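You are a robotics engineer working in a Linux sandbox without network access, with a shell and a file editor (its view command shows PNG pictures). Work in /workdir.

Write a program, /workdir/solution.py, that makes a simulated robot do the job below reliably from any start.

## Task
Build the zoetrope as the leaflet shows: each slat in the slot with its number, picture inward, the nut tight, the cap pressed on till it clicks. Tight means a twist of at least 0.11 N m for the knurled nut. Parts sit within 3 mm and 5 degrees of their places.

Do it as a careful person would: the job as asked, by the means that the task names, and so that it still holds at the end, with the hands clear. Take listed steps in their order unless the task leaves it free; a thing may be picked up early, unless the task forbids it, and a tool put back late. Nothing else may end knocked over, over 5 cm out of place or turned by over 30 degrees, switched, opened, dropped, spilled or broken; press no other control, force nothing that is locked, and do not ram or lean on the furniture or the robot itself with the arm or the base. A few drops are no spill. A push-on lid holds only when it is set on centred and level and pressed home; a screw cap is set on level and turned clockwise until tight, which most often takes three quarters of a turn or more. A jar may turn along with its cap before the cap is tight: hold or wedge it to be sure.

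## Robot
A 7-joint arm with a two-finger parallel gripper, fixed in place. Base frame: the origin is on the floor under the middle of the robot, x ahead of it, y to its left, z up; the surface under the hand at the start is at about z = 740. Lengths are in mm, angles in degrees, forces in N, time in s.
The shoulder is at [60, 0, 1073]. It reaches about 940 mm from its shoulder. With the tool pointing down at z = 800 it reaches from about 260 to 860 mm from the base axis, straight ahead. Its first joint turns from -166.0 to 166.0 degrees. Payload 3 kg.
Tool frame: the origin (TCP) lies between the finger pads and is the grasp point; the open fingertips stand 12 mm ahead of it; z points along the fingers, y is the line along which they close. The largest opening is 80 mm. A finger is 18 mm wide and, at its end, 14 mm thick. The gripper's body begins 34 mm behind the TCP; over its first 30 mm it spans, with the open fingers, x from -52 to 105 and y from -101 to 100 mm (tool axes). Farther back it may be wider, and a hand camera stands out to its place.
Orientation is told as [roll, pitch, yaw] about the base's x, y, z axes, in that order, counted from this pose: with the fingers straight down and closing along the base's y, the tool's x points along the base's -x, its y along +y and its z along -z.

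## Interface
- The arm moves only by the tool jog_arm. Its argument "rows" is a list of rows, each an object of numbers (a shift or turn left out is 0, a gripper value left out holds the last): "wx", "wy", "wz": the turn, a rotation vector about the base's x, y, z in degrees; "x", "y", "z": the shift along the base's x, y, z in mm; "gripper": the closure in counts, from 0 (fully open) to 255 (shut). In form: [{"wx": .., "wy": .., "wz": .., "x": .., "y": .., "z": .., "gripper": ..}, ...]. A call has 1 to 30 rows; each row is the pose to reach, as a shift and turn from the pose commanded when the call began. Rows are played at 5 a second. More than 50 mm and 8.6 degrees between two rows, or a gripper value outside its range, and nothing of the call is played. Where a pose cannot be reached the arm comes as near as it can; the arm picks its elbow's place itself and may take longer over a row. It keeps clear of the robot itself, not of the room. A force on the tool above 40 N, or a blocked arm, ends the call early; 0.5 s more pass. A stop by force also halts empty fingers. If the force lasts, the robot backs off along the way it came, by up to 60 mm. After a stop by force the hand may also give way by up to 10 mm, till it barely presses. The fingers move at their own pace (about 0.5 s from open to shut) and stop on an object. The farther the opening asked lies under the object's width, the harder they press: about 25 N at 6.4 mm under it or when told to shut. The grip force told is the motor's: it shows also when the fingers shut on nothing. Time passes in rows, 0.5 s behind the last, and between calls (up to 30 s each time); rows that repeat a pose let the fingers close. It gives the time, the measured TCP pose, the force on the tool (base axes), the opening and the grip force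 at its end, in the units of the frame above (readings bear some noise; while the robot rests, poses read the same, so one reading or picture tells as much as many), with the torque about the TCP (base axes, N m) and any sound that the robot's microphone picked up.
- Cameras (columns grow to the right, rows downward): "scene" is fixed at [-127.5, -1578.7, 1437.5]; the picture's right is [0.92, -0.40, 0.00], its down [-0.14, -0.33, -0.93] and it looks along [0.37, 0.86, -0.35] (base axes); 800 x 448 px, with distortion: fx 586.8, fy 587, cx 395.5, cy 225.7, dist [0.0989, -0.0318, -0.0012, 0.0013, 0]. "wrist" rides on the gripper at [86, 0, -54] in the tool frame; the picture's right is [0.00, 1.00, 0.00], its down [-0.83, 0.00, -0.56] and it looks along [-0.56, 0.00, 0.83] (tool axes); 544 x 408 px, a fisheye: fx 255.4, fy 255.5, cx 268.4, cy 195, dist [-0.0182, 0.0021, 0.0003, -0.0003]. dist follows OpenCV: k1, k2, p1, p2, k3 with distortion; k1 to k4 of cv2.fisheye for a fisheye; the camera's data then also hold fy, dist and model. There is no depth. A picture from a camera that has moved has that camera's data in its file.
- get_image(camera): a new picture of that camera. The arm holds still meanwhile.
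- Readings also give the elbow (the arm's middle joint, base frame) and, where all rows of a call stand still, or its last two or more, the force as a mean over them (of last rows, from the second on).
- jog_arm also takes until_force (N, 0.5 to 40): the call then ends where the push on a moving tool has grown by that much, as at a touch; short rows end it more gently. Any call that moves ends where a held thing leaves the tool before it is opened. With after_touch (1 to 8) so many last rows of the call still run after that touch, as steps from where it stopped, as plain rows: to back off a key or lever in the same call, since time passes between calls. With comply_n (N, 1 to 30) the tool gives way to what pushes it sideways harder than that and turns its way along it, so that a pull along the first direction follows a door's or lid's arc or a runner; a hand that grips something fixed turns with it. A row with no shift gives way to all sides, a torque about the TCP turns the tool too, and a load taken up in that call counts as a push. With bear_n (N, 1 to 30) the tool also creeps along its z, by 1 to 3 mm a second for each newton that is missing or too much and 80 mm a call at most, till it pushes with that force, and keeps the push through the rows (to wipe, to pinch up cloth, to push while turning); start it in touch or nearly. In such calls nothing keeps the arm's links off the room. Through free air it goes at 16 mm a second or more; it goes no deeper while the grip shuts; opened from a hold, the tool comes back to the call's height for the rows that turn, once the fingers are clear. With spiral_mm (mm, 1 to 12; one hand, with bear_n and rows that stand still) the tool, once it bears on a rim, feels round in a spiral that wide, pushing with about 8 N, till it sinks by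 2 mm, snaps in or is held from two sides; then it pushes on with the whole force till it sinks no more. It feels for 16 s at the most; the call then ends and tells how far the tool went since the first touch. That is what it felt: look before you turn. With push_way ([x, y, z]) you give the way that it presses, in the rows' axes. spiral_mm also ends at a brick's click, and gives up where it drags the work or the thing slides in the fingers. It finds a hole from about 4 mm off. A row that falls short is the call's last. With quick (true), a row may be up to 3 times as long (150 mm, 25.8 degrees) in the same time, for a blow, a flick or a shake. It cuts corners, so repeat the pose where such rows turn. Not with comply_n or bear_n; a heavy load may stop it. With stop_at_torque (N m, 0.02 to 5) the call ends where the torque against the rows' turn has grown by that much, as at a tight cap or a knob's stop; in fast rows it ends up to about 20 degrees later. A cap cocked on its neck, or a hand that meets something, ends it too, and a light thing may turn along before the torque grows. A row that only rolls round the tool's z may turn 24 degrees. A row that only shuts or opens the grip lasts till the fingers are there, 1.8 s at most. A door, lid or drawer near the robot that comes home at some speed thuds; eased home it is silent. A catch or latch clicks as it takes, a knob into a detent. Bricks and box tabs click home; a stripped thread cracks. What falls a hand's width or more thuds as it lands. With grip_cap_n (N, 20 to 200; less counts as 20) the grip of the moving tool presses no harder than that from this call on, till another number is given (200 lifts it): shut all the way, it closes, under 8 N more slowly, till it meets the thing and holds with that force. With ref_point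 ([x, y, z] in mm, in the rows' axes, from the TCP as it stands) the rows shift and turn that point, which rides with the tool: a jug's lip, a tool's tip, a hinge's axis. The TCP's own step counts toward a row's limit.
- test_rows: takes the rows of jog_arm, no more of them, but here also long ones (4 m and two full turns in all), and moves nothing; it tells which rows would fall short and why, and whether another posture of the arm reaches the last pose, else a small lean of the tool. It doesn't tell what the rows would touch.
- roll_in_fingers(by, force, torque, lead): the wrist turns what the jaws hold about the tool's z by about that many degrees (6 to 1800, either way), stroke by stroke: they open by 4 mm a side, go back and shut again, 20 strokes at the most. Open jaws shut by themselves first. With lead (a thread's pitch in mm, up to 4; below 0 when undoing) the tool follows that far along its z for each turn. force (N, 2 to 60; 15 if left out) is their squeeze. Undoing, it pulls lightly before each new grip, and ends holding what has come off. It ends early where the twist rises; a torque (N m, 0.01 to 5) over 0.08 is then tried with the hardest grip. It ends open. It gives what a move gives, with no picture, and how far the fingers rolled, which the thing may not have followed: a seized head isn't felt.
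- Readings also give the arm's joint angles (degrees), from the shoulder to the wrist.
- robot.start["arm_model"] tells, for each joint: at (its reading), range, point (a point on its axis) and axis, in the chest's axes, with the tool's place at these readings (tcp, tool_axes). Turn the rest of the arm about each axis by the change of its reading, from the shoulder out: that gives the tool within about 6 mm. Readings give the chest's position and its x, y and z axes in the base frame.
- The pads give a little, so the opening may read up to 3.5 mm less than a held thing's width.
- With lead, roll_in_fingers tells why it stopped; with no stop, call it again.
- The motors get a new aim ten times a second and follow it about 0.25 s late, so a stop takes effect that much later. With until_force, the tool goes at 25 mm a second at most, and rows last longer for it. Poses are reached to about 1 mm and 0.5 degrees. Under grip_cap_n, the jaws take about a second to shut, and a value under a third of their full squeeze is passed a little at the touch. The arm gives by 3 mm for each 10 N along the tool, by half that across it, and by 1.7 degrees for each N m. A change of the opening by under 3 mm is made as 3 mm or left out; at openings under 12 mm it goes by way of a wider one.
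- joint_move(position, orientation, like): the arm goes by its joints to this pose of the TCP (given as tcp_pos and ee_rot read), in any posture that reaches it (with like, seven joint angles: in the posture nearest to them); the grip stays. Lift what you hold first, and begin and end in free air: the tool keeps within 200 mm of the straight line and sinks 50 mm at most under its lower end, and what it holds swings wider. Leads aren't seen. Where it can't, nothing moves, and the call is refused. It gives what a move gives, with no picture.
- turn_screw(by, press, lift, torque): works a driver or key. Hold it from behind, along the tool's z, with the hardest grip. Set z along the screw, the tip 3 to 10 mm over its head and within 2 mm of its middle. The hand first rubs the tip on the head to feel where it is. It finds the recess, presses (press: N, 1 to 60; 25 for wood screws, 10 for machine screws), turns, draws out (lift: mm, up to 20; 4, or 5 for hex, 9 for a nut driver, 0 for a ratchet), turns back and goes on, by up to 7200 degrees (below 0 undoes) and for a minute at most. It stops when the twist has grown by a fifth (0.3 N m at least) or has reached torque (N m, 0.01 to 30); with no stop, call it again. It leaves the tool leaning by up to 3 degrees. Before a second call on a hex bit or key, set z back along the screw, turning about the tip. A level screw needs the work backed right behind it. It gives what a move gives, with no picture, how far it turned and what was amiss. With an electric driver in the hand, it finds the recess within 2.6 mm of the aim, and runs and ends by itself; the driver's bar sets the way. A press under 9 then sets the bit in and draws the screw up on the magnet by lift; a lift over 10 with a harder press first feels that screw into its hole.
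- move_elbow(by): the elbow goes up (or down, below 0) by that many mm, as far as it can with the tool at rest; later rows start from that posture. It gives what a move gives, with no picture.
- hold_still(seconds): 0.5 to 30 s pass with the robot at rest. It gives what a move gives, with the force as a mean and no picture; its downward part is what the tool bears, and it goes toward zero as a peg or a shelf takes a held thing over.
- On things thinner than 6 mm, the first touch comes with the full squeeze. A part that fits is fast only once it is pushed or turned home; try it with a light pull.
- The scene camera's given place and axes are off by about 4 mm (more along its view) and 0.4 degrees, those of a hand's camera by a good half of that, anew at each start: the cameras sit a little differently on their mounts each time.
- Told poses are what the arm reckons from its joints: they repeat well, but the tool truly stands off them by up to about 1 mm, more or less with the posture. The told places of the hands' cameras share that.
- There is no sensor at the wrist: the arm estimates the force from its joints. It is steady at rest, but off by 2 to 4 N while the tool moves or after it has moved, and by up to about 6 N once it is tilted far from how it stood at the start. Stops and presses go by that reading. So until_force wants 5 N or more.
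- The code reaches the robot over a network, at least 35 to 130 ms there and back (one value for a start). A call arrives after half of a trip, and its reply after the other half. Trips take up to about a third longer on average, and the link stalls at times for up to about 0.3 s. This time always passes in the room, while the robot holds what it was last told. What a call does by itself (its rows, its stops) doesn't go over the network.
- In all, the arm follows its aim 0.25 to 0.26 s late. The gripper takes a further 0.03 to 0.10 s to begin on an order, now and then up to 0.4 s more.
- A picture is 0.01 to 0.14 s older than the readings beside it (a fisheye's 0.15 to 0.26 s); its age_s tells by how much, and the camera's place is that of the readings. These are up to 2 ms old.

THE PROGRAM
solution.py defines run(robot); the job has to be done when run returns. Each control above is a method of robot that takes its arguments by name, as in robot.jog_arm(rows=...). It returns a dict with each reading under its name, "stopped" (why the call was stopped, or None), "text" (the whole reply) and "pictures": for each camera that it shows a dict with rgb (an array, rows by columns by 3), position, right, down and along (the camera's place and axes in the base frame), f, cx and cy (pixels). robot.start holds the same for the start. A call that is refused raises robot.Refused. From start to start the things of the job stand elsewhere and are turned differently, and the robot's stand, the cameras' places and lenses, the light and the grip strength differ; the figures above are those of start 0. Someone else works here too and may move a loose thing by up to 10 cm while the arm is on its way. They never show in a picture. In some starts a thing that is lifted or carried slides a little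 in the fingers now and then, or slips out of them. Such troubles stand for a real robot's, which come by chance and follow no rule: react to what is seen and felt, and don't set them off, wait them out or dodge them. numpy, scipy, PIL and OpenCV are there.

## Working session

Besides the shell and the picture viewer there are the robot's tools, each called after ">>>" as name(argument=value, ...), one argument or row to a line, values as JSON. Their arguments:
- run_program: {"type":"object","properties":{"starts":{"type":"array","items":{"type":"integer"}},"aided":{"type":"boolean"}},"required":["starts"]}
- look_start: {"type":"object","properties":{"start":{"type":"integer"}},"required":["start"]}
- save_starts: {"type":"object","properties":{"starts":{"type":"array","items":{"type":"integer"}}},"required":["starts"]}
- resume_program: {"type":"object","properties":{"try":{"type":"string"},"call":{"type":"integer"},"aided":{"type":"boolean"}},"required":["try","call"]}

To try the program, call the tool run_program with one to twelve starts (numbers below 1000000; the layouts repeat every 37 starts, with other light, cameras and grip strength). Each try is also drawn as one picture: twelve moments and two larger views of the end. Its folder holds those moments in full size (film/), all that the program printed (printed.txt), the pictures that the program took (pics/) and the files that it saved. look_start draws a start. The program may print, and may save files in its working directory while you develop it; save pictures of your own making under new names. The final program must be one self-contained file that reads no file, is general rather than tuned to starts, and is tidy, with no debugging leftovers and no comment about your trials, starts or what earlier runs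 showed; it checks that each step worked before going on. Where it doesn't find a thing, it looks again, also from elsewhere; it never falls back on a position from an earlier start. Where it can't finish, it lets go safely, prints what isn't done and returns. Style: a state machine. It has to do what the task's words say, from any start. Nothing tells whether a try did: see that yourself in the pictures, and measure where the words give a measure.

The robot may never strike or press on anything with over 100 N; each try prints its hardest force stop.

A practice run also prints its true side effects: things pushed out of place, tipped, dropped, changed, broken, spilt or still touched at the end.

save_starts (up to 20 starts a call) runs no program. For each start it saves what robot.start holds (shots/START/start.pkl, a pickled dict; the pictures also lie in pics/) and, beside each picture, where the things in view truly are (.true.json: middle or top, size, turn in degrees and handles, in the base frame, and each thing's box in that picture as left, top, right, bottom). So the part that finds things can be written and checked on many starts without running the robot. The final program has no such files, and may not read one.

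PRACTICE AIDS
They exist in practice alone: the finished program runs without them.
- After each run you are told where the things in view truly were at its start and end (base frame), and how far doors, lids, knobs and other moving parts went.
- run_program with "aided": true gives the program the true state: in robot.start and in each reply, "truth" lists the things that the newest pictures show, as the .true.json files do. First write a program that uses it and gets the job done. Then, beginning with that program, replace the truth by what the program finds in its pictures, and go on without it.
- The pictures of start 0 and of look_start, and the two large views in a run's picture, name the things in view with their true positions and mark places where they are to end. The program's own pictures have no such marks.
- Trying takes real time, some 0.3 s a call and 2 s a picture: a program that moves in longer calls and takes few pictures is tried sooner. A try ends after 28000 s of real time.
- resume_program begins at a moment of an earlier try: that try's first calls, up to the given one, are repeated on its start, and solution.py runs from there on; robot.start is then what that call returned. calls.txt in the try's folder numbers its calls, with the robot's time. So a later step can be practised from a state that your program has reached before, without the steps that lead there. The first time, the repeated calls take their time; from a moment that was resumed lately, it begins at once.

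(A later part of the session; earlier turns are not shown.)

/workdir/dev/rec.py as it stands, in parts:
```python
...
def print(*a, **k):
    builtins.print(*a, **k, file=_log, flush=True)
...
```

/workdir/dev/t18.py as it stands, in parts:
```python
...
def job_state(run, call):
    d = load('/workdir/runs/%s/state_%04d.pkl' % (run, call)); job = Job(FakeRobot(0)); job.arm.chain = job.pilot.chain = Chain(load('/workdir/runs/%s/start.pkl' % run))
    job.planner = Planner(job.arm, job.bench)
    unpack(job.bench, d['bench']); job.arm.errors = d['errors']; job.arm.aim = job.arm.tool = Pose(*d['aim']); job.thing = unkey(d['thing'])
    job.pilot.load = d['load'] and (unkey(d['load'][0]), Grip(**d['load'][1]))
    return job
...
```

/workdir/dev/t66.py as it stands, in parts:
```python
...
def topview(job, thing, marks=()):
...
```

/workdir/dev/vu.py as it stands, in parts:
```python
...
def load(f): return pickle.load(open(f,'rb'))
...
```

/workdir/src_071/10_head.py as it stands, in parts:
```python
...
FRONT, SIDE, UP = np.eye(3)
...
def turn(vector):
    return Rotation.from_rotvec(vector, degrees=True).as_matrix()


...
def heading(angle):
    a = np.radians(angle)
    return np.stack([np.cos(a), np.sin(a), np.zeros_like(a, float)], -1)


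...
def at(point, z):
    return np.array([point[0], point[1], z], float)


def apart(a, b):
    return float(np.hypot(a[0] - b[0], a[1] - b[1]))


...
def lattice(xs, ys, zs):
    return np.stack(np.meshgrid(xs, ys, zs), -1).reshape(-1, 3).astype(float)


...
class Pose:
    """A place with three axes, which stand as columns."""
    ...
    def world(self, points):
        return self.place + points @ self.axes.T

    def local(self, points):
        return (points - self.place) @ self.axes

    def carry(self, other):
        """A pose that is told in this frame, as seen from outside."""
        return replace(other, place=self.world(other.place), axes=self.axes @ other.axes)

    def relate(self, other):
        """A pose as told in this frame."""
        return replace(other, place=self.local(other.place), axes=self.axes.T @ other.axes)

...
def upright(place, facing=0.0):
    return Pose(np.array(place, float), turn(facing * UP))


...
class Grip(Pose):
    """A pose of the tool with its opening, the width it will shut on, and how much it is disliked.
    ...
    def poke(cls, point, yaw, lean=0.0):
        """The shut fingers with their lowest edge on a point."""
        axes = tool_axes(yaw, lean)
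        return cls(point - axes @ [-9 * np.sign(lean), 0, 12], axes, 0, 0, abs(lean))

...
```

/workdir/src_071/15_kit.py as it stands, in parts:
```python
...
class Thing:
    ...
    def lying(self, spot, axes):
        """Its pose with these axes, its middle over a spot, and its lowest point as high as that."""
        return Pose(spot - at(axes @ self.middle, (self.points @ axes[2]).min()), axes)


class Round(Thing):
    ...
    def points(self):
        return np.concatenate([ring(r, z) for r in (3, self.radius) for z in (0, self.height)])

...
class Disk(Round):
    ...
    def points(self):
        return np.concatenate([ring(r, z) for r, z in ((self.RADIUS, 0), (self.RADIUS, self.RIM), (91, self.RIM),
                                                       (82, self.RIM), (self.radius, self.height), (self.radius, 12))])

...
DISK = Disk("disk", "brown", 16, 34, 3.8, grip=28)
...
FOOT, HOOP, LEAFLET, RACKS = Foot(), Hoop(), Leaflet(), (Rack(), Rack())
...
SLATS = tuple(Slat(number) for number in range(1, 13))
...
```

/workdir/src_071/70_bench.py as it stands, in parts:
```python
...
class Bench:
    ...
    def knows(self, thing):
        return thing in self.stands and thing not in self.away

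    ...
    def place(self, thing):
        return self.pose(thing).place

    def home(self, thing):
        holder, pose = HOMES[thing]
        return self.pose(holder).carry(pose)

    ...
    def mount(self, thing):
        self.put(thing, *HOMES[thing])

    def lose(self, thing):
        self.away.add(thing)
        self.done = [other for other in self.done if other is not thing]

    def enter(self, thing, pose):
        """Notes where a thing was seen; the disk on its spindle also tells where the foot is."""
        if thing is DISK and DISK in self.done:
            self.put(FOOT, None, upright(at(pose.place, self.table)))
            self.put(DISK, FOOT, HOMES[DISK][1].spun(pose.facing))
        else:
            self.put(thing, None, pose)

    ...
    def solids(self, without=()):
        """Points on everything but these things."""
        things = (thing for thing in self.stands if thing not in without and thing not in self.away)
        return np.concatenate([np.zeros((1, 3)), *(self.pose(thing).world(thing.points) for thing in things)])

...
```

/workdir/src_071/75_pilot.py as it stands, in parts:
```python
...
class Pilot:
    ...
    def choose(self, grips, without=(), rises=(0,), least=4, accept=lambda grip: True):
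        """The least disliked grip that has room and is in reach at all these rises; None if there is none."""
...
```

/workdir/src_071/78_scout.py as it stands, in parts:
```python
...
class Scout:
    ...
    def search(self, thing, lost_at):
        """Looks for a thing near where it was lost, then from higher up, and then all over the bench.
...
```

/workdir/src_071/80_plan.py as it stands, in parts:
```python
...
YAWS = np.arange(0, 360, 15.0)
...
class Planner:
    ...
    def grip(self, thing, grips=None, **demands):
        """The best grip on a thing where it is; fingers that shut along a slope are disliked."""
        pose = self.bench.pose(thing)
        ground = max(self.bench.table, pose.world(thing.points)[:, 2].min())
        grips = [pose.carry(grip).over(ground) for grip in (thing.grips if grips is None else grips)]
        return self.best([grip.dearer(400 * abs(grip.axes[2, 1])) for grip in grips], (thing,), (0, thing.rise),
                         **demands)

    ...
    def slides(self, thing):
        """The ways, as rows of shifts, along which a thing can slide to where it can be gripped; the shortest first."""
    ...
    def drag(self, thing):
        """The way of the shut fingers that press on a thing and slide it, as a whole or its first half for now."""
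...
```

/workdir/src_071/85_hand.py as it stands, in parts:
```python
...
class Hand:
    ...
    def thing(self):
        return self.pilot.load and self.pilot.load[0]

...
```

View /workdir/tmp/a.png

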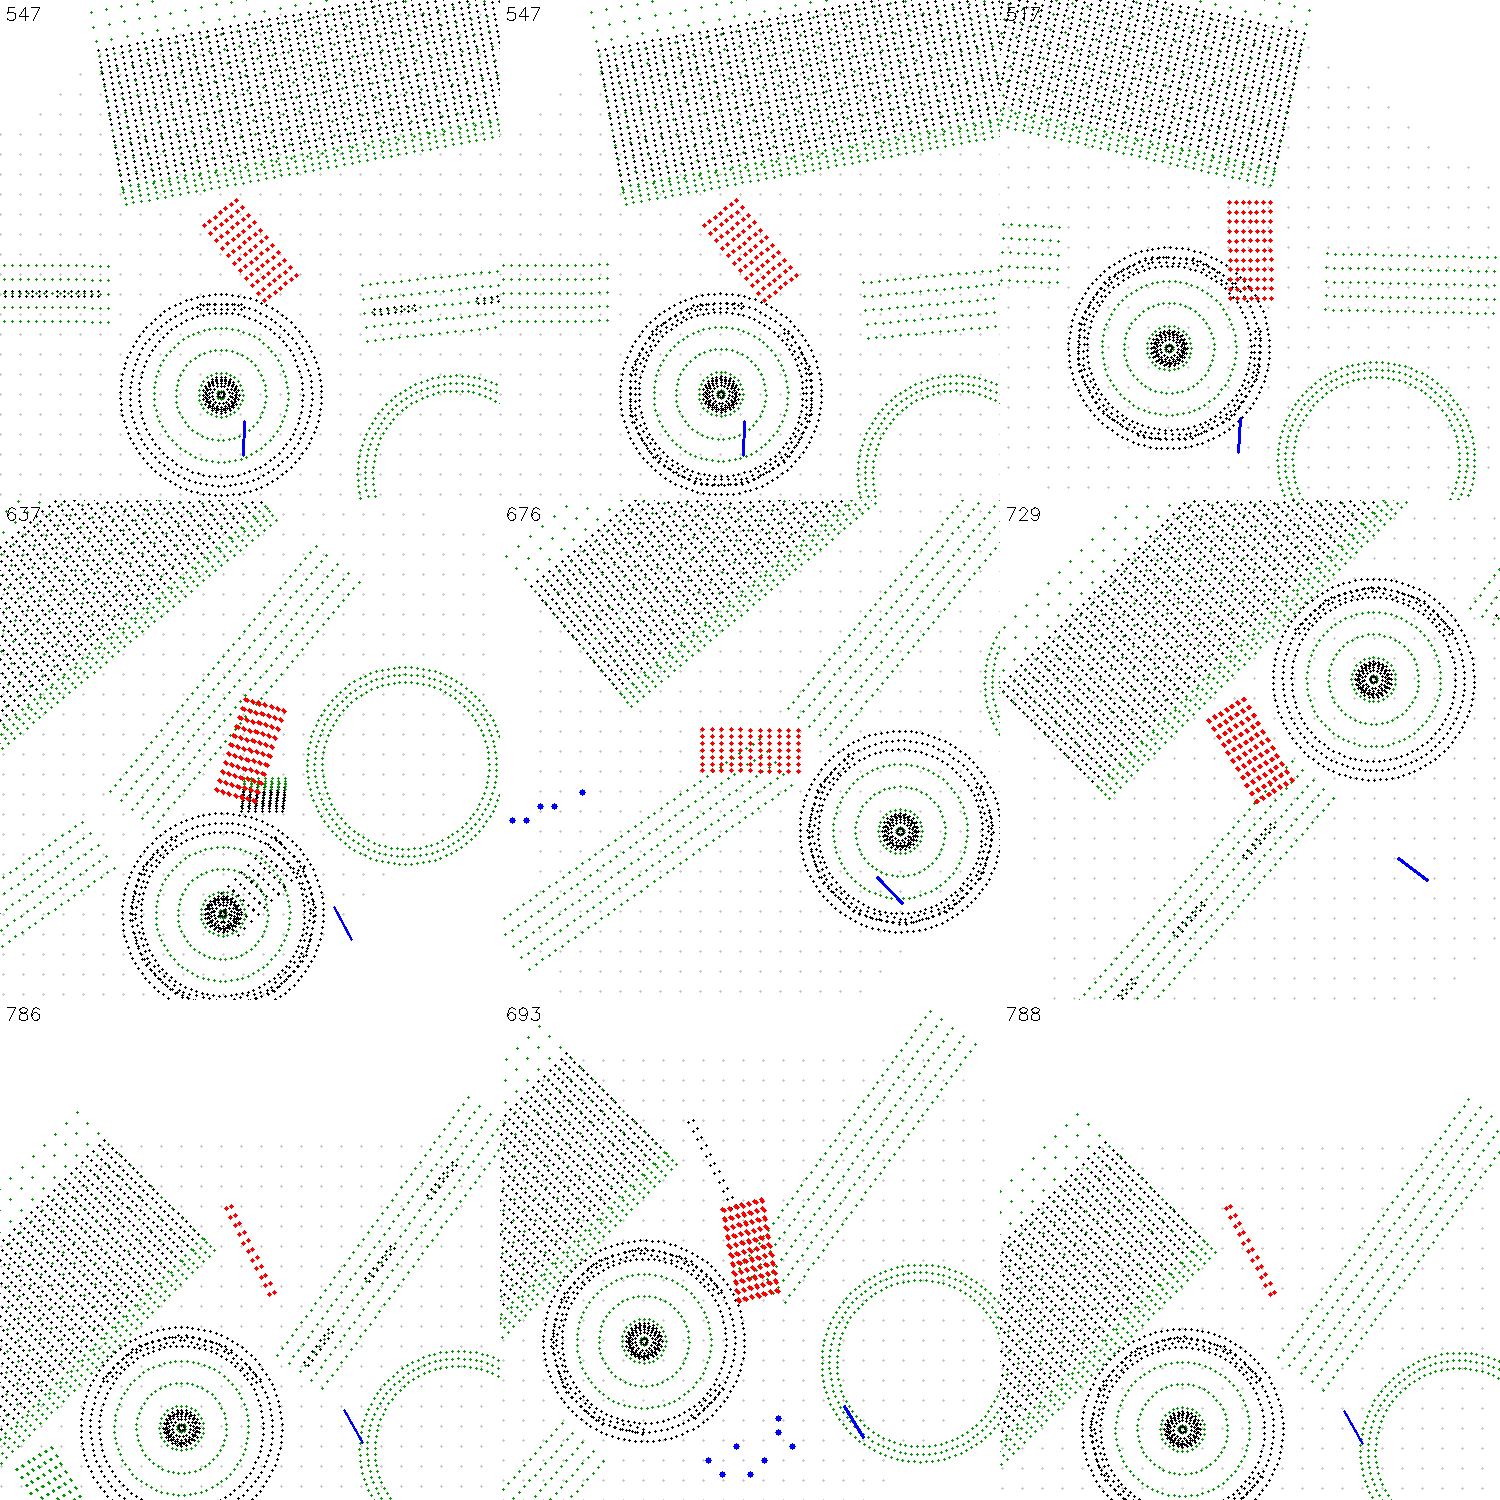

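```bash
cd /workdir && python3 - <<'EOF'
import cv2,numpy as np
ims=[cv2.imread('runs/071_start1005/pics/%03d_wrist.png'%n) for n in (400,417,421,424,437,440)]
cv2.imwrite('tmp/b.png',np.vstack([np.hstack(ims[:3]),np.hstack(ims[3:])]))
EOF
sed -n 398,420p runs/071_start1005/calls.txt | tr '\n' ';'; for s in 222 224 228 229; do echo; echo == $s; grep -h 'DROPPED\|FOUND\|SKIP\|no way\|^DRAG\|not to be' runs/069_start$s/log.txt | cut -c1-130 | uniq; done
```

```text
398 728.4 s get_image;399 736.8 s jog_arm;400 740.0 s joint_move;401 741.2 s jog_arm;402 742.3 s hold_still;403 742.4 s get_image;404 743.5 s jog_arm;405 744.9 s joint_move;406 746.1 s jog_arm;407 746.9 s jog_arm;408 748.7 s jog_arm;409 749.7 s jog_arm;410 751.1 s jog_arm;411 752.4 s jog_arm;412 754.2 s jog_arm;413 758.7 s joint_move;414 759.8 s hold_still;415 759.9 s get_image;416 760.8 s joint_move;417 762.1 s jog_arm;418 763.2 s hold_still;419 763.3 s get_image;420 764.6 s jog_arm;
== 222
  TROUBLE DROPPED column at [503. 102. 925.]
   FOUND column None [497. 101. 758.] tilt 0 true tilt 0 err [ 0. -0. -0.]
   FOUND collar None [ 632. -460.  744.] tilt 0 true tilt 0 err [ 0.  0. -1.]
  TROUBLE DROPPED slat 1 at [ 553. -215.  938.]
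   FOUND slat 1 rack [ 553. -214.  794.] tilt 0 true tilt 4 err [ 2. -0. -0.]
  TROUBLE DROPPED slat 2 at [ 593.  168. 1020.]
   FOUND slat 2 None [675. 150. 742.] tilt 90 true tilt 90 err [ 1. -1.  0.]
   FOUND slat 2 None [343. 231. 742.] tilt 90 true tilt 90 err [ 0. -1.  0.]
   FOUND slat 2 None [307. 260. 742.] tilt 90 true tilt 90 err [-0. -0.  0.]
   FOUND slat 2 None [607. -18. 742.] tilt 90 true tilt 90 err [-0.  0.  0.]
DRAG slat 2 t=1160 p=121 c=677
  TROUBLE there is no way to take hold of the slat 2
  TROUBLE DROPPED slat 9 at [ 523.  166. 1024.]
   FOUND slat 9 None [516. 237. 742.] tilt 90 true tilt 90 err [ 1. -0.  0.]
DRAG slat 9 t=1467 p=149 c=888
   FOUND slat 9 None [478. 239. 742.] tilt 90 true tilt 90 err [-0.  1.  0.]
   FOUND slat 9 None [342. 230. 742.] tilt 90 true tilt 90 err [ 0. -0.  0.]
   FOUND slat 2 None [607. -18. 742.] tilt 90 true tilt 90 err [-0.  0.  0.]
DRAG slat 2 t=1879 p=196 c=1152
  TROUBLE there is no way to take hold of the slat 2
   SKIP slat 2 [([607.0, -18.0, 742.0], -51.0, 90)]
   FOUND slat 2 None [607. -18. 742.] tilt 90 true tilt 90 err [-0.  0.  0.]
DRAG slat 2 t=1970 p=209 c=1194
  TROUBLE there is no way to take hold of the slat 2
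   SKIP slat 2 [([607.0, -18.0, 742.0], -51.0, 90)]
   FOUND slat 2 None [607. -18. 742.] tilt 90 true tilt 90 err [-0.  0.  0.]
DRAG slat 2 t=2062 p=222 c=1236
  TROUBLE there is no way to take hold of the slat 2
   SKIP slat 2 [([607.0, -18.0, 742.0], -51.0, 90)]

== 224
  TROUBLE DROPPED cap at [ 464. -193.  909.]
   FOUND cap None [ 482. -166.  749.] tilt 90
   FOUND cap None [ 359. -170.  749.] tilt 90
  TROUBLE DROPPED slat 7 at [586. 449. 989.]
   FOUND slat 7 rack [585. 450. 794.] tilt 0 true tilt 4 err [-5.  1.  0.]
  TROUBLE DROPPED slat 10 at [ 592.  -97. 1016.]
   FOUND slat 10 None [ 585. -248.  761.] tilt 90 true tilt 90 err [-1.  1.  1.]
DRAG slat 10 t=1190 p=108 c=722
   FOUND slat 10 None [ 609. -249.  743.] tilt 90 true tilt 90 err [-0.  1.  1.]
DRAG slat 10 t=1262 p=117 c=759
   FOUND slat 10 None [ 617. -248.  743.] tilt 90 true tilt 90 err [-0.  1.  1.]
DRAG slat 10 t=1334 p=126 c=796
   FOUND slat 10 None [ 624. -247.  743.] tilt 90 true tilt 90 err [-0.  2.  1.]
DRAG slat 10 t=1406 p=135 c=833
   FOUND slat 10 None [ 628. -247.  743.] tilt 90 true tilt 90 err [-0.  2.  1.]
  TROUBLE DROPPED slat 12 at [ 538. -106. 1015.]
   FOUND slat 12 None [576. -31. 743.] tilt 90 true tilt 90 err [-1.  2.  1.]
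DRAG slat 12 t=1692 p=166 c=1009
  TROUBLE there is no way to take hold of the slat 12
   SKIP slat 12 [([577.0, -33.0, 742.0], -89.0, 90)]
   FOUND slat 12 None [576. -31. 743.] tilt 90 true tilt 90 err [-1.  2.  1.]
DRAG slat 12 t=1775 p=179 c=1051
  TROUBLE there is no way to take hold of the slat 12
   SKIP slat 12 [([577.0, -33.0, 742.0], -89.0, 90)]
   FOUND slat 12 None [576. -31. 743.] tilt 90 true tilt 90 err [-1.  2.  1.]
DRAG slat 12 t=1858 p=192 c=1093
  TROUBLE there is no way to take hold of the slat 12
   SKIP slat 12 [([577.0, -33.0, 742.0], -89.0, 90)]

== 228
  TROUBLE DROPPED cap at [761.  91. 831.]
   FOUND cap None [798. 157. 754.] tilt 16
   FOUND cap None [335. 450. 749.] tilt 180
   FOUND cap None [332. 448. 749.] tilt 90
   FOUND cap None [336. 447. 749.] tilt 90
  TROUBLE DROPPED slat 1 at [575. 313. 996.]
   FOUND slat 1 None [485. 294. 808.] tilt 91 true tilt 1 err [-88. -20.  20.]
DRAG slat 1 t=1337 p=128 c=761
  TROUBLE there is no way to take hold of the slat 1
  TROUBLE DROPPED slat 12 at [585. 399. 990.]
   FOUND slat 12 None [563. 315. 791.] tilt 163 true tilt 1 err [-10.   1.   3.]
DRAG slat 12 t=1599 p=166 c=899
  TROUBLE the slat 12 is not to be found
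  TROUBLE DROPPED slat 5 at [510. 477. 987.]
   FOUND slat 5 None [533. 442. 779.] tilt 90 true tilt 90 err [ 0. -0.  0.]
DRAG slat 5 t=2063 p=222 c=1157
   FOUND slat 5 None [420. 548. 793.] tilt 1 true tilt 1 err [ 1.  1. -1.]
   FOUND slat 7 None [365. 636. 792.] tilt 0 true tilt 0 err [ 0. -0. -2.]
   FOUND slat 9 None [606. 374. 761.] tilt 90 true tilt 83 err [-16.  73.   8.]
   FOUND slat 11 None [621. 300. 752.] tilt 82 true tilt 83 err [ 0. -1. -1.]
DRAG slat 11 t=2816 p=314 c=1600
  TROUBLE there is no way to take hold of the slat 11
   SKIP slat 11 [([621.0, 301.0, 753.0], -106.0, 83), ([539.0, 478.0, 742.0], 180.0, 90)]
   FOUND slat 1 None [621. 300. 752.] tilt 83 true tilt 83 err [ 0. -1. -1.]
DRAG slat 1 t=2877 p=323 c=1629
  TROUBLE there is no way to take hold of the slat 1
   SKIP slat 1 [([621.0, 301.0, 753.0], -106.0, 83), ([539.0, 478.0, 742.0], 180.0, 90)]
   FOUND slat 12 None [539. 478. 742.] tilt 90 true tilt 90 err [-0. -0.  0.]
DRAG slat 12 t=3216 p=375 c=1799
  TROUBLE there is no way to take hold of the slat 12
   SKIP slat 12 [([621.0, 301.0, 753.0], -106.0, 83), ([539.0, 478.0, 742.0], 180.0, 90)]
   FOUND slat 11 None [539. 478. 742.] tilt 90 true tilt 90 err [-0. -0.  0.]
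DRAG slat 11 t=3678 p=437 c=2045

== 229
  TROUBLE DROPPED bearing at [379. 717. 854.]
   FOUND bearing None [379. 719. 744.] tilt 0 true tilt 0 err [ 0.  0. -1.]
   FOUND collar None [625. -38. 744.] tilt 0 true tilt 0 err [-0.  0. -1.]
   FOUND slat 5 None [490. 589. 751.] tilt 102 true tilt 102 err [ 0. -0. -2.]
DRAG slat 5 t=864 p=83 c=516
  TROUBLE there is no way to take hold of the slat 5
  TROUBLE DROPPED slat 6 at [ 644.  357. 1023.]
   FOUND slat 6 None [739. 396. 760.] tilt 90 true tilt 90 err [-0. -1. -1.]
DRAG slat 6 t=946 p=93 c=565
  TROUBLE there is no way to take hold of the slat 6
  TROUBLE DROPPED slat 8 at [ 549.  413. 1016.]
  TROUBLE the slat 8 is not to be found
  TROUBLE DROPPED slat 10 at [ 808.  204. 1013.]
   FOUND slat 10 rack [809. 205. 793.] tilt 0 true tilt 0 err [ 2.  0. -1.]
   FOUND slat 5 None [490. 589. 752.] tilt 103 true tilt 102 err [-0.  0. -1.]
DRAG slat 5 t=1528 p=167 c=928
   FOUND slat 5 None [447. 655. 742.] tilt 90 true tilt 90 err [ 1.  0. -0.]
   FOUND slat 5 None [282. 364. 742.] tilt 90 true tilt 90 err [-0. -0. -0.]
   FOUND slat 5 None [569. 298. 751.] tilt 83 true tilt 84 err [-0.  0. -2.]
DRAG slat 5 t=1831 p=203 c=1112
   FOUND slat 5 None [503. 322. 742.] tilt 90 true tilt 90 err [ 0. -1. -0.]
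   FOUND slat 5 None [563. 308. 742.] tilt 90 true tilt 90 err [-0. -0. -0.]
   FOUND slat 5 None [283. 365. 742.] tilt 90 true tilt 90 err [-0.  0. -0.]
   FOUND slat 5 None [652. 359. 758.] tilt 72 true tilt 74 err [ 0.  1. -2.]
DRAG slat 5 t=2315 p=260 c=1391
   FOUND slat 5 None [653. 359. 758.] tilt 73 true tilt 74 err [-0. -0. -2.]
   SKIP slat 5 [([653.0, 359.0, 760.0], 104.0, 74), ([741.0, 398.0, 760.0], -40.0, 90)]
   FOUND slat 6 None [741. 397. 760.] tilt 90 true tilt 90 err [-0. -1. -0.]
DRAG slat 6 t=2442 p=278 c=1455
  TROUBLE there is no way to take hold of the slat 6
   SKIP slat 6 [([653.0, 359.0, 760.0], 104.0, 74), ([741.0, 398.0, 760.0], -40.0, 90)]
   FOUND slat 8 None [741. 397. 760.] tilt 90 true tilt 90 err [-0. -1. -0.]
DRAG slat 8 t=2499 p=287 c=1484
  TROUBLE there is no way to take hold of the slat 8
   SKIP slat 8 [([653.0, 359.0, 760.0], 104.0, 74), ([741.0, 398.0, 760.0], -40.0, 90)]
```

View /workdir/tmp/b.png

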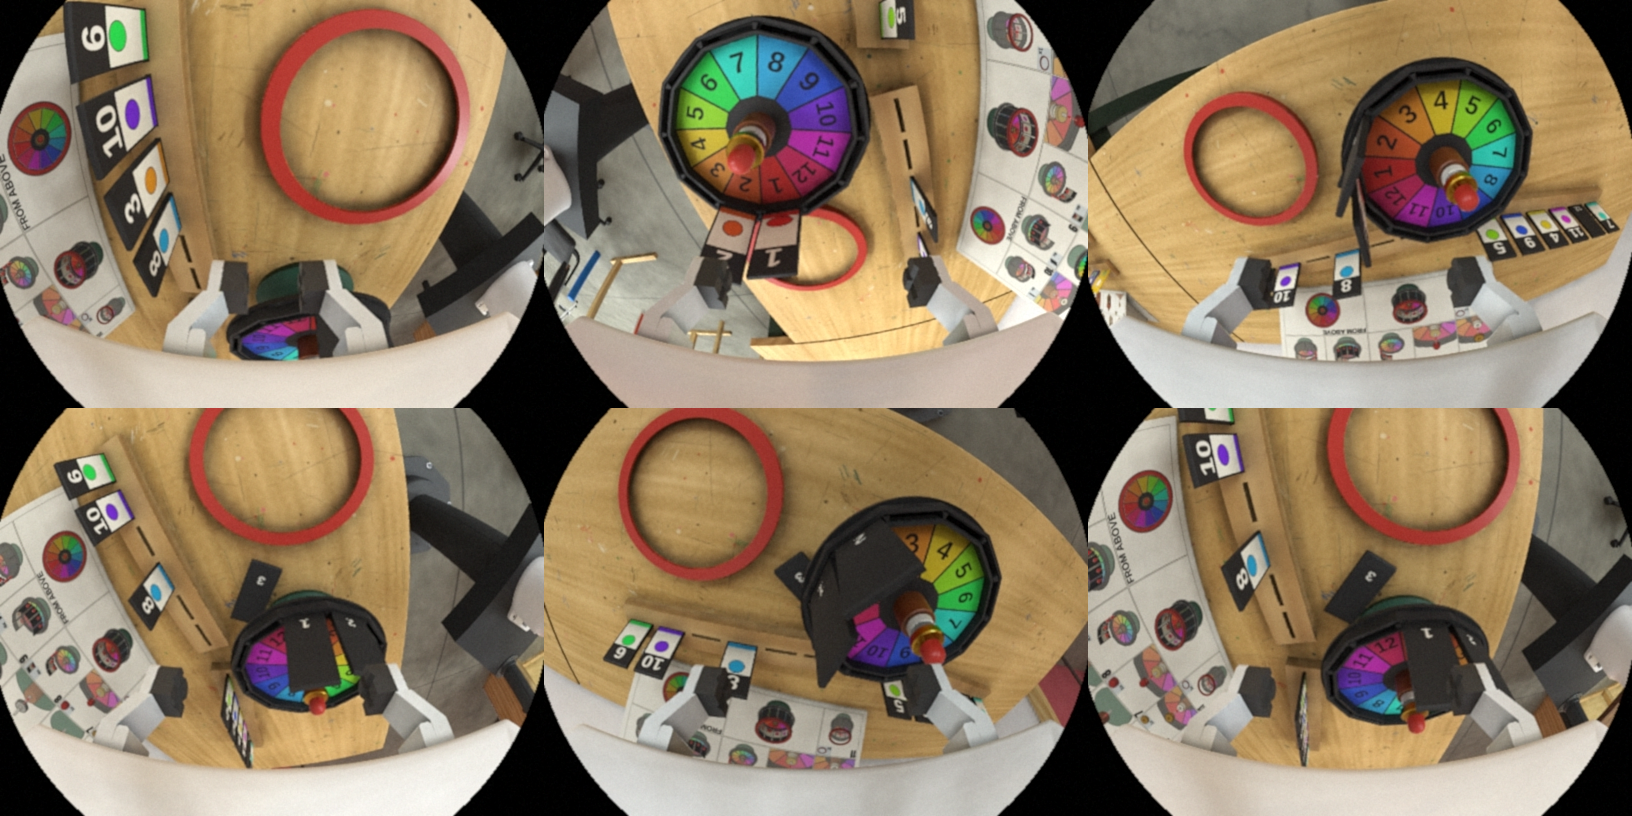

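```bash
cd /workdir && nproc && free -g | head -2 && for r in 057 058 059 060 061 064 067 070; do grep -h 'FOUND slat' runs/${r}_start*/log.txt 2>/dev/null; done | awk '{print $2,$3,$4}' | awk '{print $3}' | sort | uniq -c; for r in 052 053 054 061 064 067 070; do for d in runs/${r}_start*; do [ -f $d/log.txt ] && grep -h 'left the tool\|FOUND slat\|^DRAG\|no way' $d/log.txt | grep -v TROUBLE.a.move | grep -B1 -A2 'FOUND slat' | cut -c1-100 | sed "s|^|$(basename $d) |" ; done; done | grep -v '\-\-$' | head -70; ls runs | cut -c1-3 | uniq -c | tail -22 | tr '\n' ' '
```

```text
2
               total        used        free      shared  buff/cache   available
Mem:               3           0           3           0           0           3
     15 None
      7 rack
052_start116    ! 610 jog_arm t=1010 [224.0, 709.4, 977.4] 0.0 stopped in row 5: the held thing left the tool; th
052_start116    FOUND slat 11 None [253. 681. 779.] tilt 90 true tilt 90 err [-0.  0. -1.]
052_start116    ! 676 jog_arm t=1121 [575.2, 374.1, 885.5] 0.0 stopped in row 3: the held thing left the tool; th
052_start116    FOUND slat 11 None [631. 401. 754.] tilt 106 true tilt 105 err [-0. -0. -0.]
052_start117    ! 505 jog_arm t=912 [689.3, 327.3, 932.0] 0.0 stopped in row 3: the held thing left the tool; the
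052_start117    FOUND slat 8 None [697. 322. 796.] tilt 13 true tilt 12 err [-0.  0. -2.]
052_start117    ! 731 joint_move t=1248 [482.0, 396.8, 1043.0] 0.0 the held thing left the tool; the commanded po
052_start117   TROUBLE a swing ended early: the held thing left the tool; the commanded pose is now the measured 
052_start123    ! 363 jog_arm t=677 [478.6, 534.4, 857.8] 0.0 stopped in row 3: the held thing left the tool; the
052_start123    FOUND slat 5 rack [479. 534. 794.] tilt 0 true tilt 4 err [ 2.  2. -0.]
052_start123    ! 493 jog_arm t=858 [658.5, 307.2, 1014.8] 0.0 stopped in row 6: the held thing left the tool; th
052_start123    FOUND slat 8 None [735. 353. 742.] tilt 90 true tilt 90 err [ 0. -0.  0.]
053_start126    ! 348 jog_arm t=640 [563.1, 218.4, 930.8] 0.0 stopped in row 3: the held thing left the tool; the
053_start126    FOUND slat 4 rack [563. 219. 793.] tilt 0 true tilt 0 err [ 0.  1. -1.]
053_start127    ! 415 jog_arm t=714 [559.0, -523.6, 970.8] 0.0 stopped in row 5: the held thing left the tool; th
053_start127    FOUND slat 6 rack [ 559. -524.  794.] tilt 0 true tilt 0 err [-0. -1. -0.]
053_start130    ! 503 jog_arm t=874 [397.0, 670.9, 858.2] 0.0 stopped in row 3: the held thing left the tool; the
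053_start130    FOUND slat 5 rack [397. 671. 794.] tilt 0 true tilt 4 err [-1. -3. -0.]
053_start133    ! 302 jog_arm t=607 [571.6, 371.7, 858.0] 0.0 stopped in row 3: the held thing left the tool; the
053_start133    FOUND slat 1 rack [571. 372. 794.] tilt 0 true tilt 0 err [-0.  1.  0.]
054_start138    ! 329 jog_arm t=625 [668.3, 251.7, 857.4] 0.0 stopped in row 3: the held thing left the tool; the
054_start138    FOUND slat 3 rack [668. 252. 793.] tilt 0 true tilt 2 err [-1. -1. -1.]
054_start138    ! 399 jog_arm t=728 [284.3, 667.7, 856.4] 0.0 stopped in row 3: the held thing left the tool; the
054_start138    FOUND slat 4 rack [285. 667. 793.] tilt 0 true tilt 0 err [-0. -1. -1.]
054_start139    ! 339 jog_arm t=638 [560.1, 195.4, 939.0] 0.0 stopped in row 4: the held thing left the tool; the
054_start139    FOUND slat 4 None [566. 184. 796.] tilt 23 true tilt 24 err [ 1.  0. -2.]
054_start139    ! 461 jog_arm t=820 [537.0, 349.1, 867.0] 0.0 stopped in row 1: the held thing left the tool; the
054_start139    FOUND slat 7 rack [532. 349. 794.] tilt 0 true tilt 0 err [-5. -0. -0.]
054_start139    ! 533 jog_arm t=929 [606.3, -326.2, 924.9] 0.0 stopped in row 3: the held thing left the tool; th
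054_start139    FOUND slat 8 rack [ 606. -327.  794.] tilt 0 true tilt 0 err [-1. -1. -0.]
054_start139    ! refused 822 joint_move it found no way there; nothing moved {'position': [281.0, -115.0, 1016.0
054_start139    ! refused 856 joint_move it found no way there; nothing moved {'position': [248.0, -61.0, 1070.0]
054_start140    ! 303 jog_arm t=579 [241.3, 746.7, 970.4] 0.0 stopped in row 5: the held thing left the tool; the
054_start140    FOUND slat 2 None [243. 830. 742.] tilt 90 true tilt 90 err [-1.  0.  0.]
054_start140 DRAG slat 2 t=623 p=54 c=333
054_start140   TROUBLE there is no way to take hold of the slat 2
054_start145    ! 507 jog_arm t=856 [734.7, 208.5, 959.4] 0.0 stopped in row 4: the held thing left the tool; the
054_start145    FOUND slat 10 rack [735. 208. 794.] tilt 0 true tilt 0 err [-0. -2. -0.]
054_start145    ! 714 jog_arm t=1151 [580.5, 224.9, 943.6] 0.0 stopped in row 6: the held thing left the tool; th
054_start147    FOUND slat 8 None [ 382. -125.  760.] tilt 90 true tilt 90 err [ 0. -0. -1.]
054_start147 DRAG slat 8 t=894 p=76 c=508
054_start147    FOUND slat 8 None [ 399. -118.  760.] tilt 90 true tilt 90 err [0. 0. 0.]
054_start147 DRAG slat 8 t=966 p=84 c=543
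054_start147    FOUND slat 8 None [ 417. -112.  760.] tilt 90 true tilt 90 err [-0.  1.  0.]
054_start147    ! refused 606 joint_move it found no way there; nothing moved {'position': [245.0, -216.0, 1014.0
061_start192    ! 294 jog_arm t=540 [284.1, 683.9, 1014.9] 0.0 stopped in row 6: the held thing left the tool; th
061_start192    FOUND slat 2 None [276. 690. 796.] tilt 24 true tilt 24 err [ 2. -1. -2.]
061_start195    ! 405 jog_arm t=712 [746.6, 221.5, 865.1] 0.0 stopped in row 1: the held thing left the tool; the
061_start195    FOUND slat 6 rack [746. 221. 793.] tilt 0 true tilt 0 err [-0.  0. -1.]
061_start199    ! 584 jog_arm t=1018 [581.6, 339.7, 857.1] 0.0 stopped in row 3: the held thing left the tool; th
061_start199    FOUND slat 12 rack [580. 339. 793.] tilt 0 true tilt 3 err [-3. -3. -1.]
064_start203    ! 419 jog_arm t=726 [138.2, 788.2, 856.8] 0.0 stopped in row 3: the held thing left the tool; the
064_start203    FOUND slat 7 rack [140. 790. 793.] tilt 0 true tilt 0 err [ 2.  2. -1.]
064_start203    ! 519 jog_arm t=876 [275.3, 631.6, 856.8] 0.0 stopped in row 3: the held thing left the tool; the
064_start203    FOUND slat 9 rack [277. 633. 793.] tilt 0 true tilt 0 err [ 3.  1. -1.]
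064_start205    ! 411 jog_arm t=726 [450.1, 544.8, 938.7] 0.0 stopped in row 4: the held thing left the tool; the
064_start205    FOUND slat 5 None [483. 500. 754.] tilt 104 true tilt 103 err [-0. -1. -1.]
064_start205    FOUND slat 5 None [274. 537. 742.] tilt 90 true tilt 90 err [-0. -1.  0.]
064_start205    FOUND slat 8 rack [656. 361. 794.] tilt 0 true tilt 0 err [-1. -1. -0.]
064_start206    ! 335 jog_arm t=613 [568.2, -292.9, 1014.0] 0.0 stopped in row 6: the held thing left the tool; t
064_start206    FOUND slat 4 None [ 640. -388.  742.] tilt 90 true tilt 90 err [ 1.  1. -0.]
064_start206    FOUND slat 4 None [ 610. -429.  742.] tilt 90 true tilt 90 err [ 1.  1. -0.]
064_start207    ! 416 jog_arm t=689 [704.3, 212.9, 856.9] 0.0 stopped in row 3: the held thing left the tool; the
064_start207    FOUND slat 6 rack [704. 212. 793.] tilt 0 true tilt 2 err [ 1.  1. -1.]
067_start210    ! 357 jog_arm t=612 [279.9, 637.0, 944.3] 0.0 stopped in row 4: the held thing left the tool; the
067_start210    FOUND slat 4 None [288. 661. 759.] tilt 91 true tilt 90 err [ 0. -1. -2.]
067_start210    FOUND slat 4 None [111. 443. 742.] tilt 90 true tilt 90 err [-0.  0. -0.]
067_start210    FOUND slat 4 None [111. 443. 742.] tilt 90 true tilt 90 err [-0.  0. -0.]
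067_start210    FOUND slat 4 None [111. 443. 742.] tilt 90 true tilt 90 err [ 0. -0. -0.]
067_start210    FOUND slat 4 None [111. 443. 742.] tilt 90 true tilt 90 err [ 0.  0. -0.]
      1 050       1 051      12 052      12 053      12 054       1 055       1 056      12 057      12 058      12 059      12 060      12 061       6 062       1 063      12 064       1 065       1 066      12 067       1 068      12 069      12 070      12 071 grep: warning: stray \ before -
```

```bash
cd /workdir/dev && cat > t70.py <<'EOF'
"""Random fallen slats -> data/falls.pkl (run, call, slat number, pose)."""
from t18 import *
import re, pickle
rng=np.random.default_rng(5); cases=[]
runs=sorted(glob.glob('/workdir/runs/070_start*')+glob.glob('/workdir/runs/067_start*')+glob.glob('/workdir/runs/064_start20[0-5]')+glob.glob('/workdir/runs/064_start20[78]')+glob.glob('/workdir/runs/061_start*'))
while len(cases)<120:
    run=os.path.basename(runs[rng.integers(len(runs))]); k=int(rng.integers(1,13))
    m=re.search(r'^FETCH slat %d t=\d+ p=\d+ c=(\d+)'%k, open('/workdir/runs/%s/log.txt'%run).read(), re.M)
    if not m: continue
    call=int(m.group(1)); job=job_state(run,call); b=job.bench; slat=SLATS[k-1]
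    if not b.knows(slat) or b.next is not slat: continue
    c=b.place(slat); 
    if rng.random()<.2: c=c+(b.home(slat).place-c)*rng.random()
    b.lose(slat); solids=b.solids(); low=cKDTree(solids[solids[:,2]<b.table+30,:2])
    for _ in range(30):
        spot=at(c+rng.uniform(50,130)*heading(rng.uniform(0,360)),b.table)
        rest=slat.rests[rng.choice(4,p=[.4,.4,.1,.1])]
        pose=slat.lying(spot,turn(rng.uniform(0,360)*UP)@turn(rest))
        if low.query(pose.world(slat.points)[:,:2])[0].min()>5 and b.pose(LEAFLET).local(spot)[0]>0 or False:
            if apart(spot,b.place(FOOT))>67: cases.append((run,call,k,pose.place,pose.axes)); break
pickle.dump(cases,open('/workdir/data/falls.pkl','wb'))
EOF
cat > t71.py <<'EOF'
"""Which fallen slats the planner can get at. usage: t71.py part parts [ids]"""
from t18 import *
cases=load('/workdir/data/falls.pkl')
def case(i):
    run,call,k,p,R=cases[i]; job=job_state(run,call); slat=SLATS[k-1]; job.bench.enter(slat,Pose(p,R)); return job,slat
def attempt(job,slat):
    b,pl=job.bench,job.planner
    for n in range(5):
        if pl.grip(slat): return 'grip' if n==0 else 'drag%d'%n
        way=pl.drag(slat)
        if way is None: return None
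        b.enter(slat, way[-1].carry(way[0].relate(b.pose(slat))))
    return None
def fill(job,slat):
    for s in SLATS:
        if s is not slat: job.bench.mount(s)
if __name__=='__main__':
    ids=[int(a) for a in sys.argv[3:]] or range(len(cases))
    for i in list(ids)[int(sys.argv[1])::int(sys.argv[2])]:
        job,slat=case(i); t0=time.time(); r=attempt(job,slat)
        if not r:
            fill(job,slat); r=attempt(job,slat); r=r and 'late '+r
        print(i,cases[i][0],slat.name,'edge' if abs(cases[i][4][2,1])>.5 else 'flat',r,round(time.time()-t0),flush=True)
EOF
export OMP_NUM_THREADS=1 OPENBLAS_NUM_THREADS=1; timeout 200 python3 t70.py && (timeout 550 python3 t71.py 0 2 > /tmp/m0.txt & timeout 550 python3 t71.py 1 2 > /tmp/m1.txt; wait); cat /tmp/m0.txt /tmp/m1.txt | sort -n > /tmp/base.txt; wc -l /tmp/base.txt; cut -d' ' -f5- /tmp/base.txt | sed 's/ [0-9]*$//' | sort | uniq -c; grep None /tmp/base.txt | awk '{printf "%s ", $1}'
```

```text
100 /tmp/base.txt
      4 edge None
     20 edge drag1
     10 edge grip
      2 edge late drag1
      2 edge late grip
      7 flat None
     13 flat drag1
     40 flat grip
      2 flat late drag1
6 8 16 20 28 45 46 62 65 77 104 
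```

```bash
cd /workdir/dev && cat > t72.py <<'EOF'
from t71 import *
from t66 import topview
ims=[]
for i in map(int,sys.argv[1:]):
    job,slat=case(i); fill(job,slat); im=topview(job,slat); cv2.putText(im,'#%d'%i,(5,45),0,.7,(0,0,255),2); ims.append(cv2.resize(im,(380,380),interpolation=cv2.INTER_AREA))
out(ims,4)
EOF
timeout 200 python3 t72.py 6 8 16 20 28 45 46 62 65 77 104; grep None /tmp/base.txt
```

```text
6 061_start199 slat 5 flat None 8
8 070_start244 slat 2 flat None 0
16 070_start235 slat 6 edge None 41
20 070_start236 slat 2 flat None 10
28 067_start210 slat 9 edge None 7
45 064_start203 slat 4 flat None 6
46 064_start207 slat 5 edge None 37
62 061_start198 slat 8 flat None 9
65 061_start183 slat 8 edge None 44
77 070_start242 slat 1 flat None 14
104 061_start191 slat 8 flat None 6
```

View /workdir/tmp/a.png

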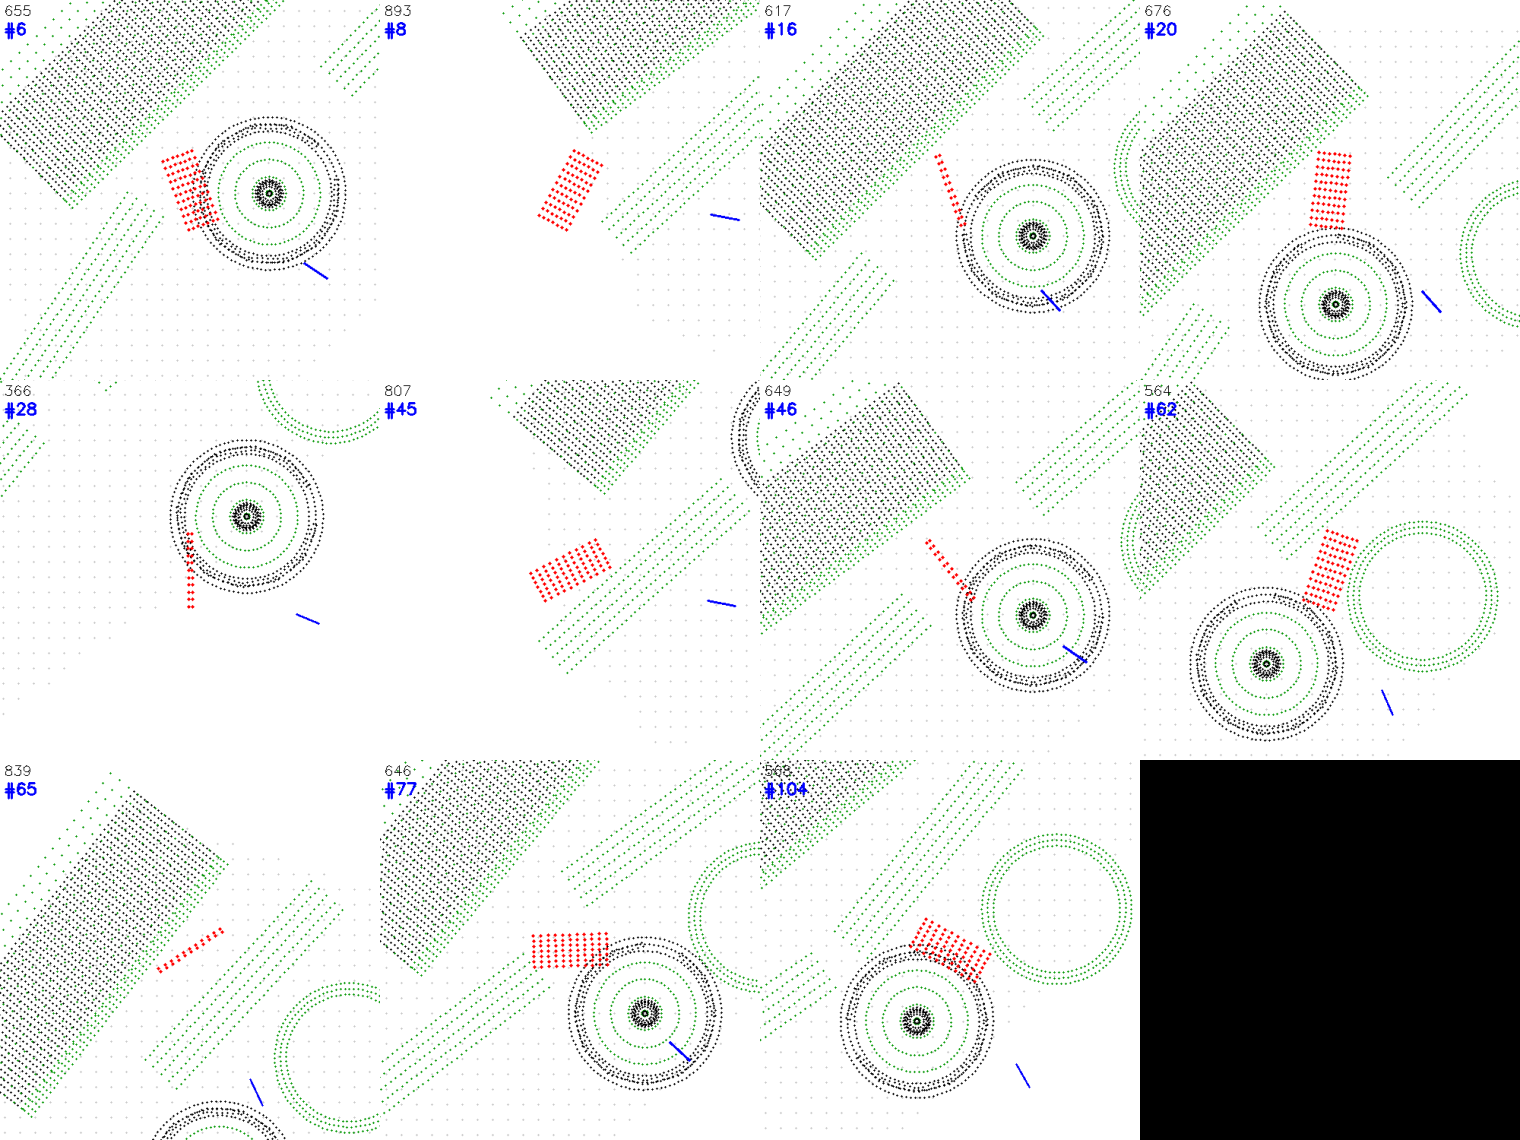

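```bash
cd /workdir/dev && cat > t73.py <<'EOF'
from t71 import *
def pokes_of(job,thing,spots,leans):
    pose=job.bench.pose(thing); points=pose.world(thing.points)
    tops=[at(s,points[np.hypot(*(points-s).T[:2])<15,2].max()) for s in pose.world(spots)]
    return sum(bool(job.planner.pilot.choose([Grip.poke(t,y,l)],(thing,),(0,30))) for t,y,l in product(tops,YAWS,leans))
def c1005():
    import re
    m=re.search(r'^FETCH slat 3 t=\d+ p=\d+ c=(\d+)', open('/workdir/runs/069_start228/log.txt').read(), re.M)
    job=job_state('069_start228',int(m.group(1))); b=job.bench; b.postponed=set()
    b.enter(DISK,upright(b.place(DISK),-49)); b.mount(SLATS[0]); b.mount(SLATS[1])
    b.enter(SLATS[2],SLATS[2].lying(np.array([550,312,b.table]),turn(-81*UP)@turn(90*SIDE)))
    return job,SLATS[2]
def getcase(i): return c1005() if i==1005 else case(i)
if __name__=='__main__':
  for i in map(int,sys.argv[1:]):
    job,slat=getcase(i); fill(job,slat); b=job.bench; row=[i]
    old=slat.middle*[[1],[.4],[1.6]]; new=lattice(0,[-15,0,15],[6,48,90])
    for empty in (False,True):
        if empty: b.away.update(s for s in SLATS if s is not slat)
        ways=list(islice(job.planner.slides(slat),0,24,3))
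        row+=['| EMPTY' if empty else 'FULL','grip',bool(job.planner.grip(slat)),'pokes',pokes_of(job,slat,old,(0,15,-15,30,-30,45)),pokes_of(job,slat,new,(0,15,-15,30,-30,45)),'ways',[len(w) for w in ways][:3]]
    row+=[attempt(job,slat)]
    print(*row,flush=True)
EOF
export OMP_NUM_THREADS=1 OPENBLAS_NUM_THREADS=1; timeout 550 python3 t73.py 1005 6 16 20 28 > /tmp/m0.txt & timeout 550 python3 t73.py 46 62 77 104 45 65 > /tmp/m1.txt; wait; cat /tmp/m0.txt /tmp/m1.txt
```

```text
1005 FULL grip False pokes 0 0 ways [] | EMPTY grip False pokes 0 11 ways [] None
6 FULL grip False pokes 0 0 ways [9, 9, 10] | EMPTY grip False pokes 2 8 ways [8, 9, 10] None
16 FULL grip False pokes 0 0 ways [12, 12, 12] | EMPTY grip False pokes 28 69 ways [11, 12, 12] drag1
20 FULL grip False pokes 1 3 ways [] | EMPTY grip False pokes 9 11 ways [] None
28 FULL grip False pokes 0 9 ways [8, 9, 9] | EMPTY grip False pokes 25 135 ways [8, 9, 9] drag1
46 FULL grip False pokes 0 3 ways [13, 14, 14] | EMPTY grip False pokes 47 117 ways [12, 13, 14] drag2
62 FULL grip False pokes 24 60 ways [] | EMPTY grip False pokes 54 120 ways [] None
77 FULL grip False pokes 6 14 ways [] | EMPTY grip False pokes 20 51 ways [] None
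104 FULL grip False pokes 0 0 ways [] | EMPTY grip False pokes 0 26 ways [] None
45 FULL grip False pokes 95 243 ways [] | EMPTY grip False pokes 95 243 ways [] None
65 FULL grip False pokes 26 84 ways [] | EMPTY grip False pokes 43 135 ways [] None
```

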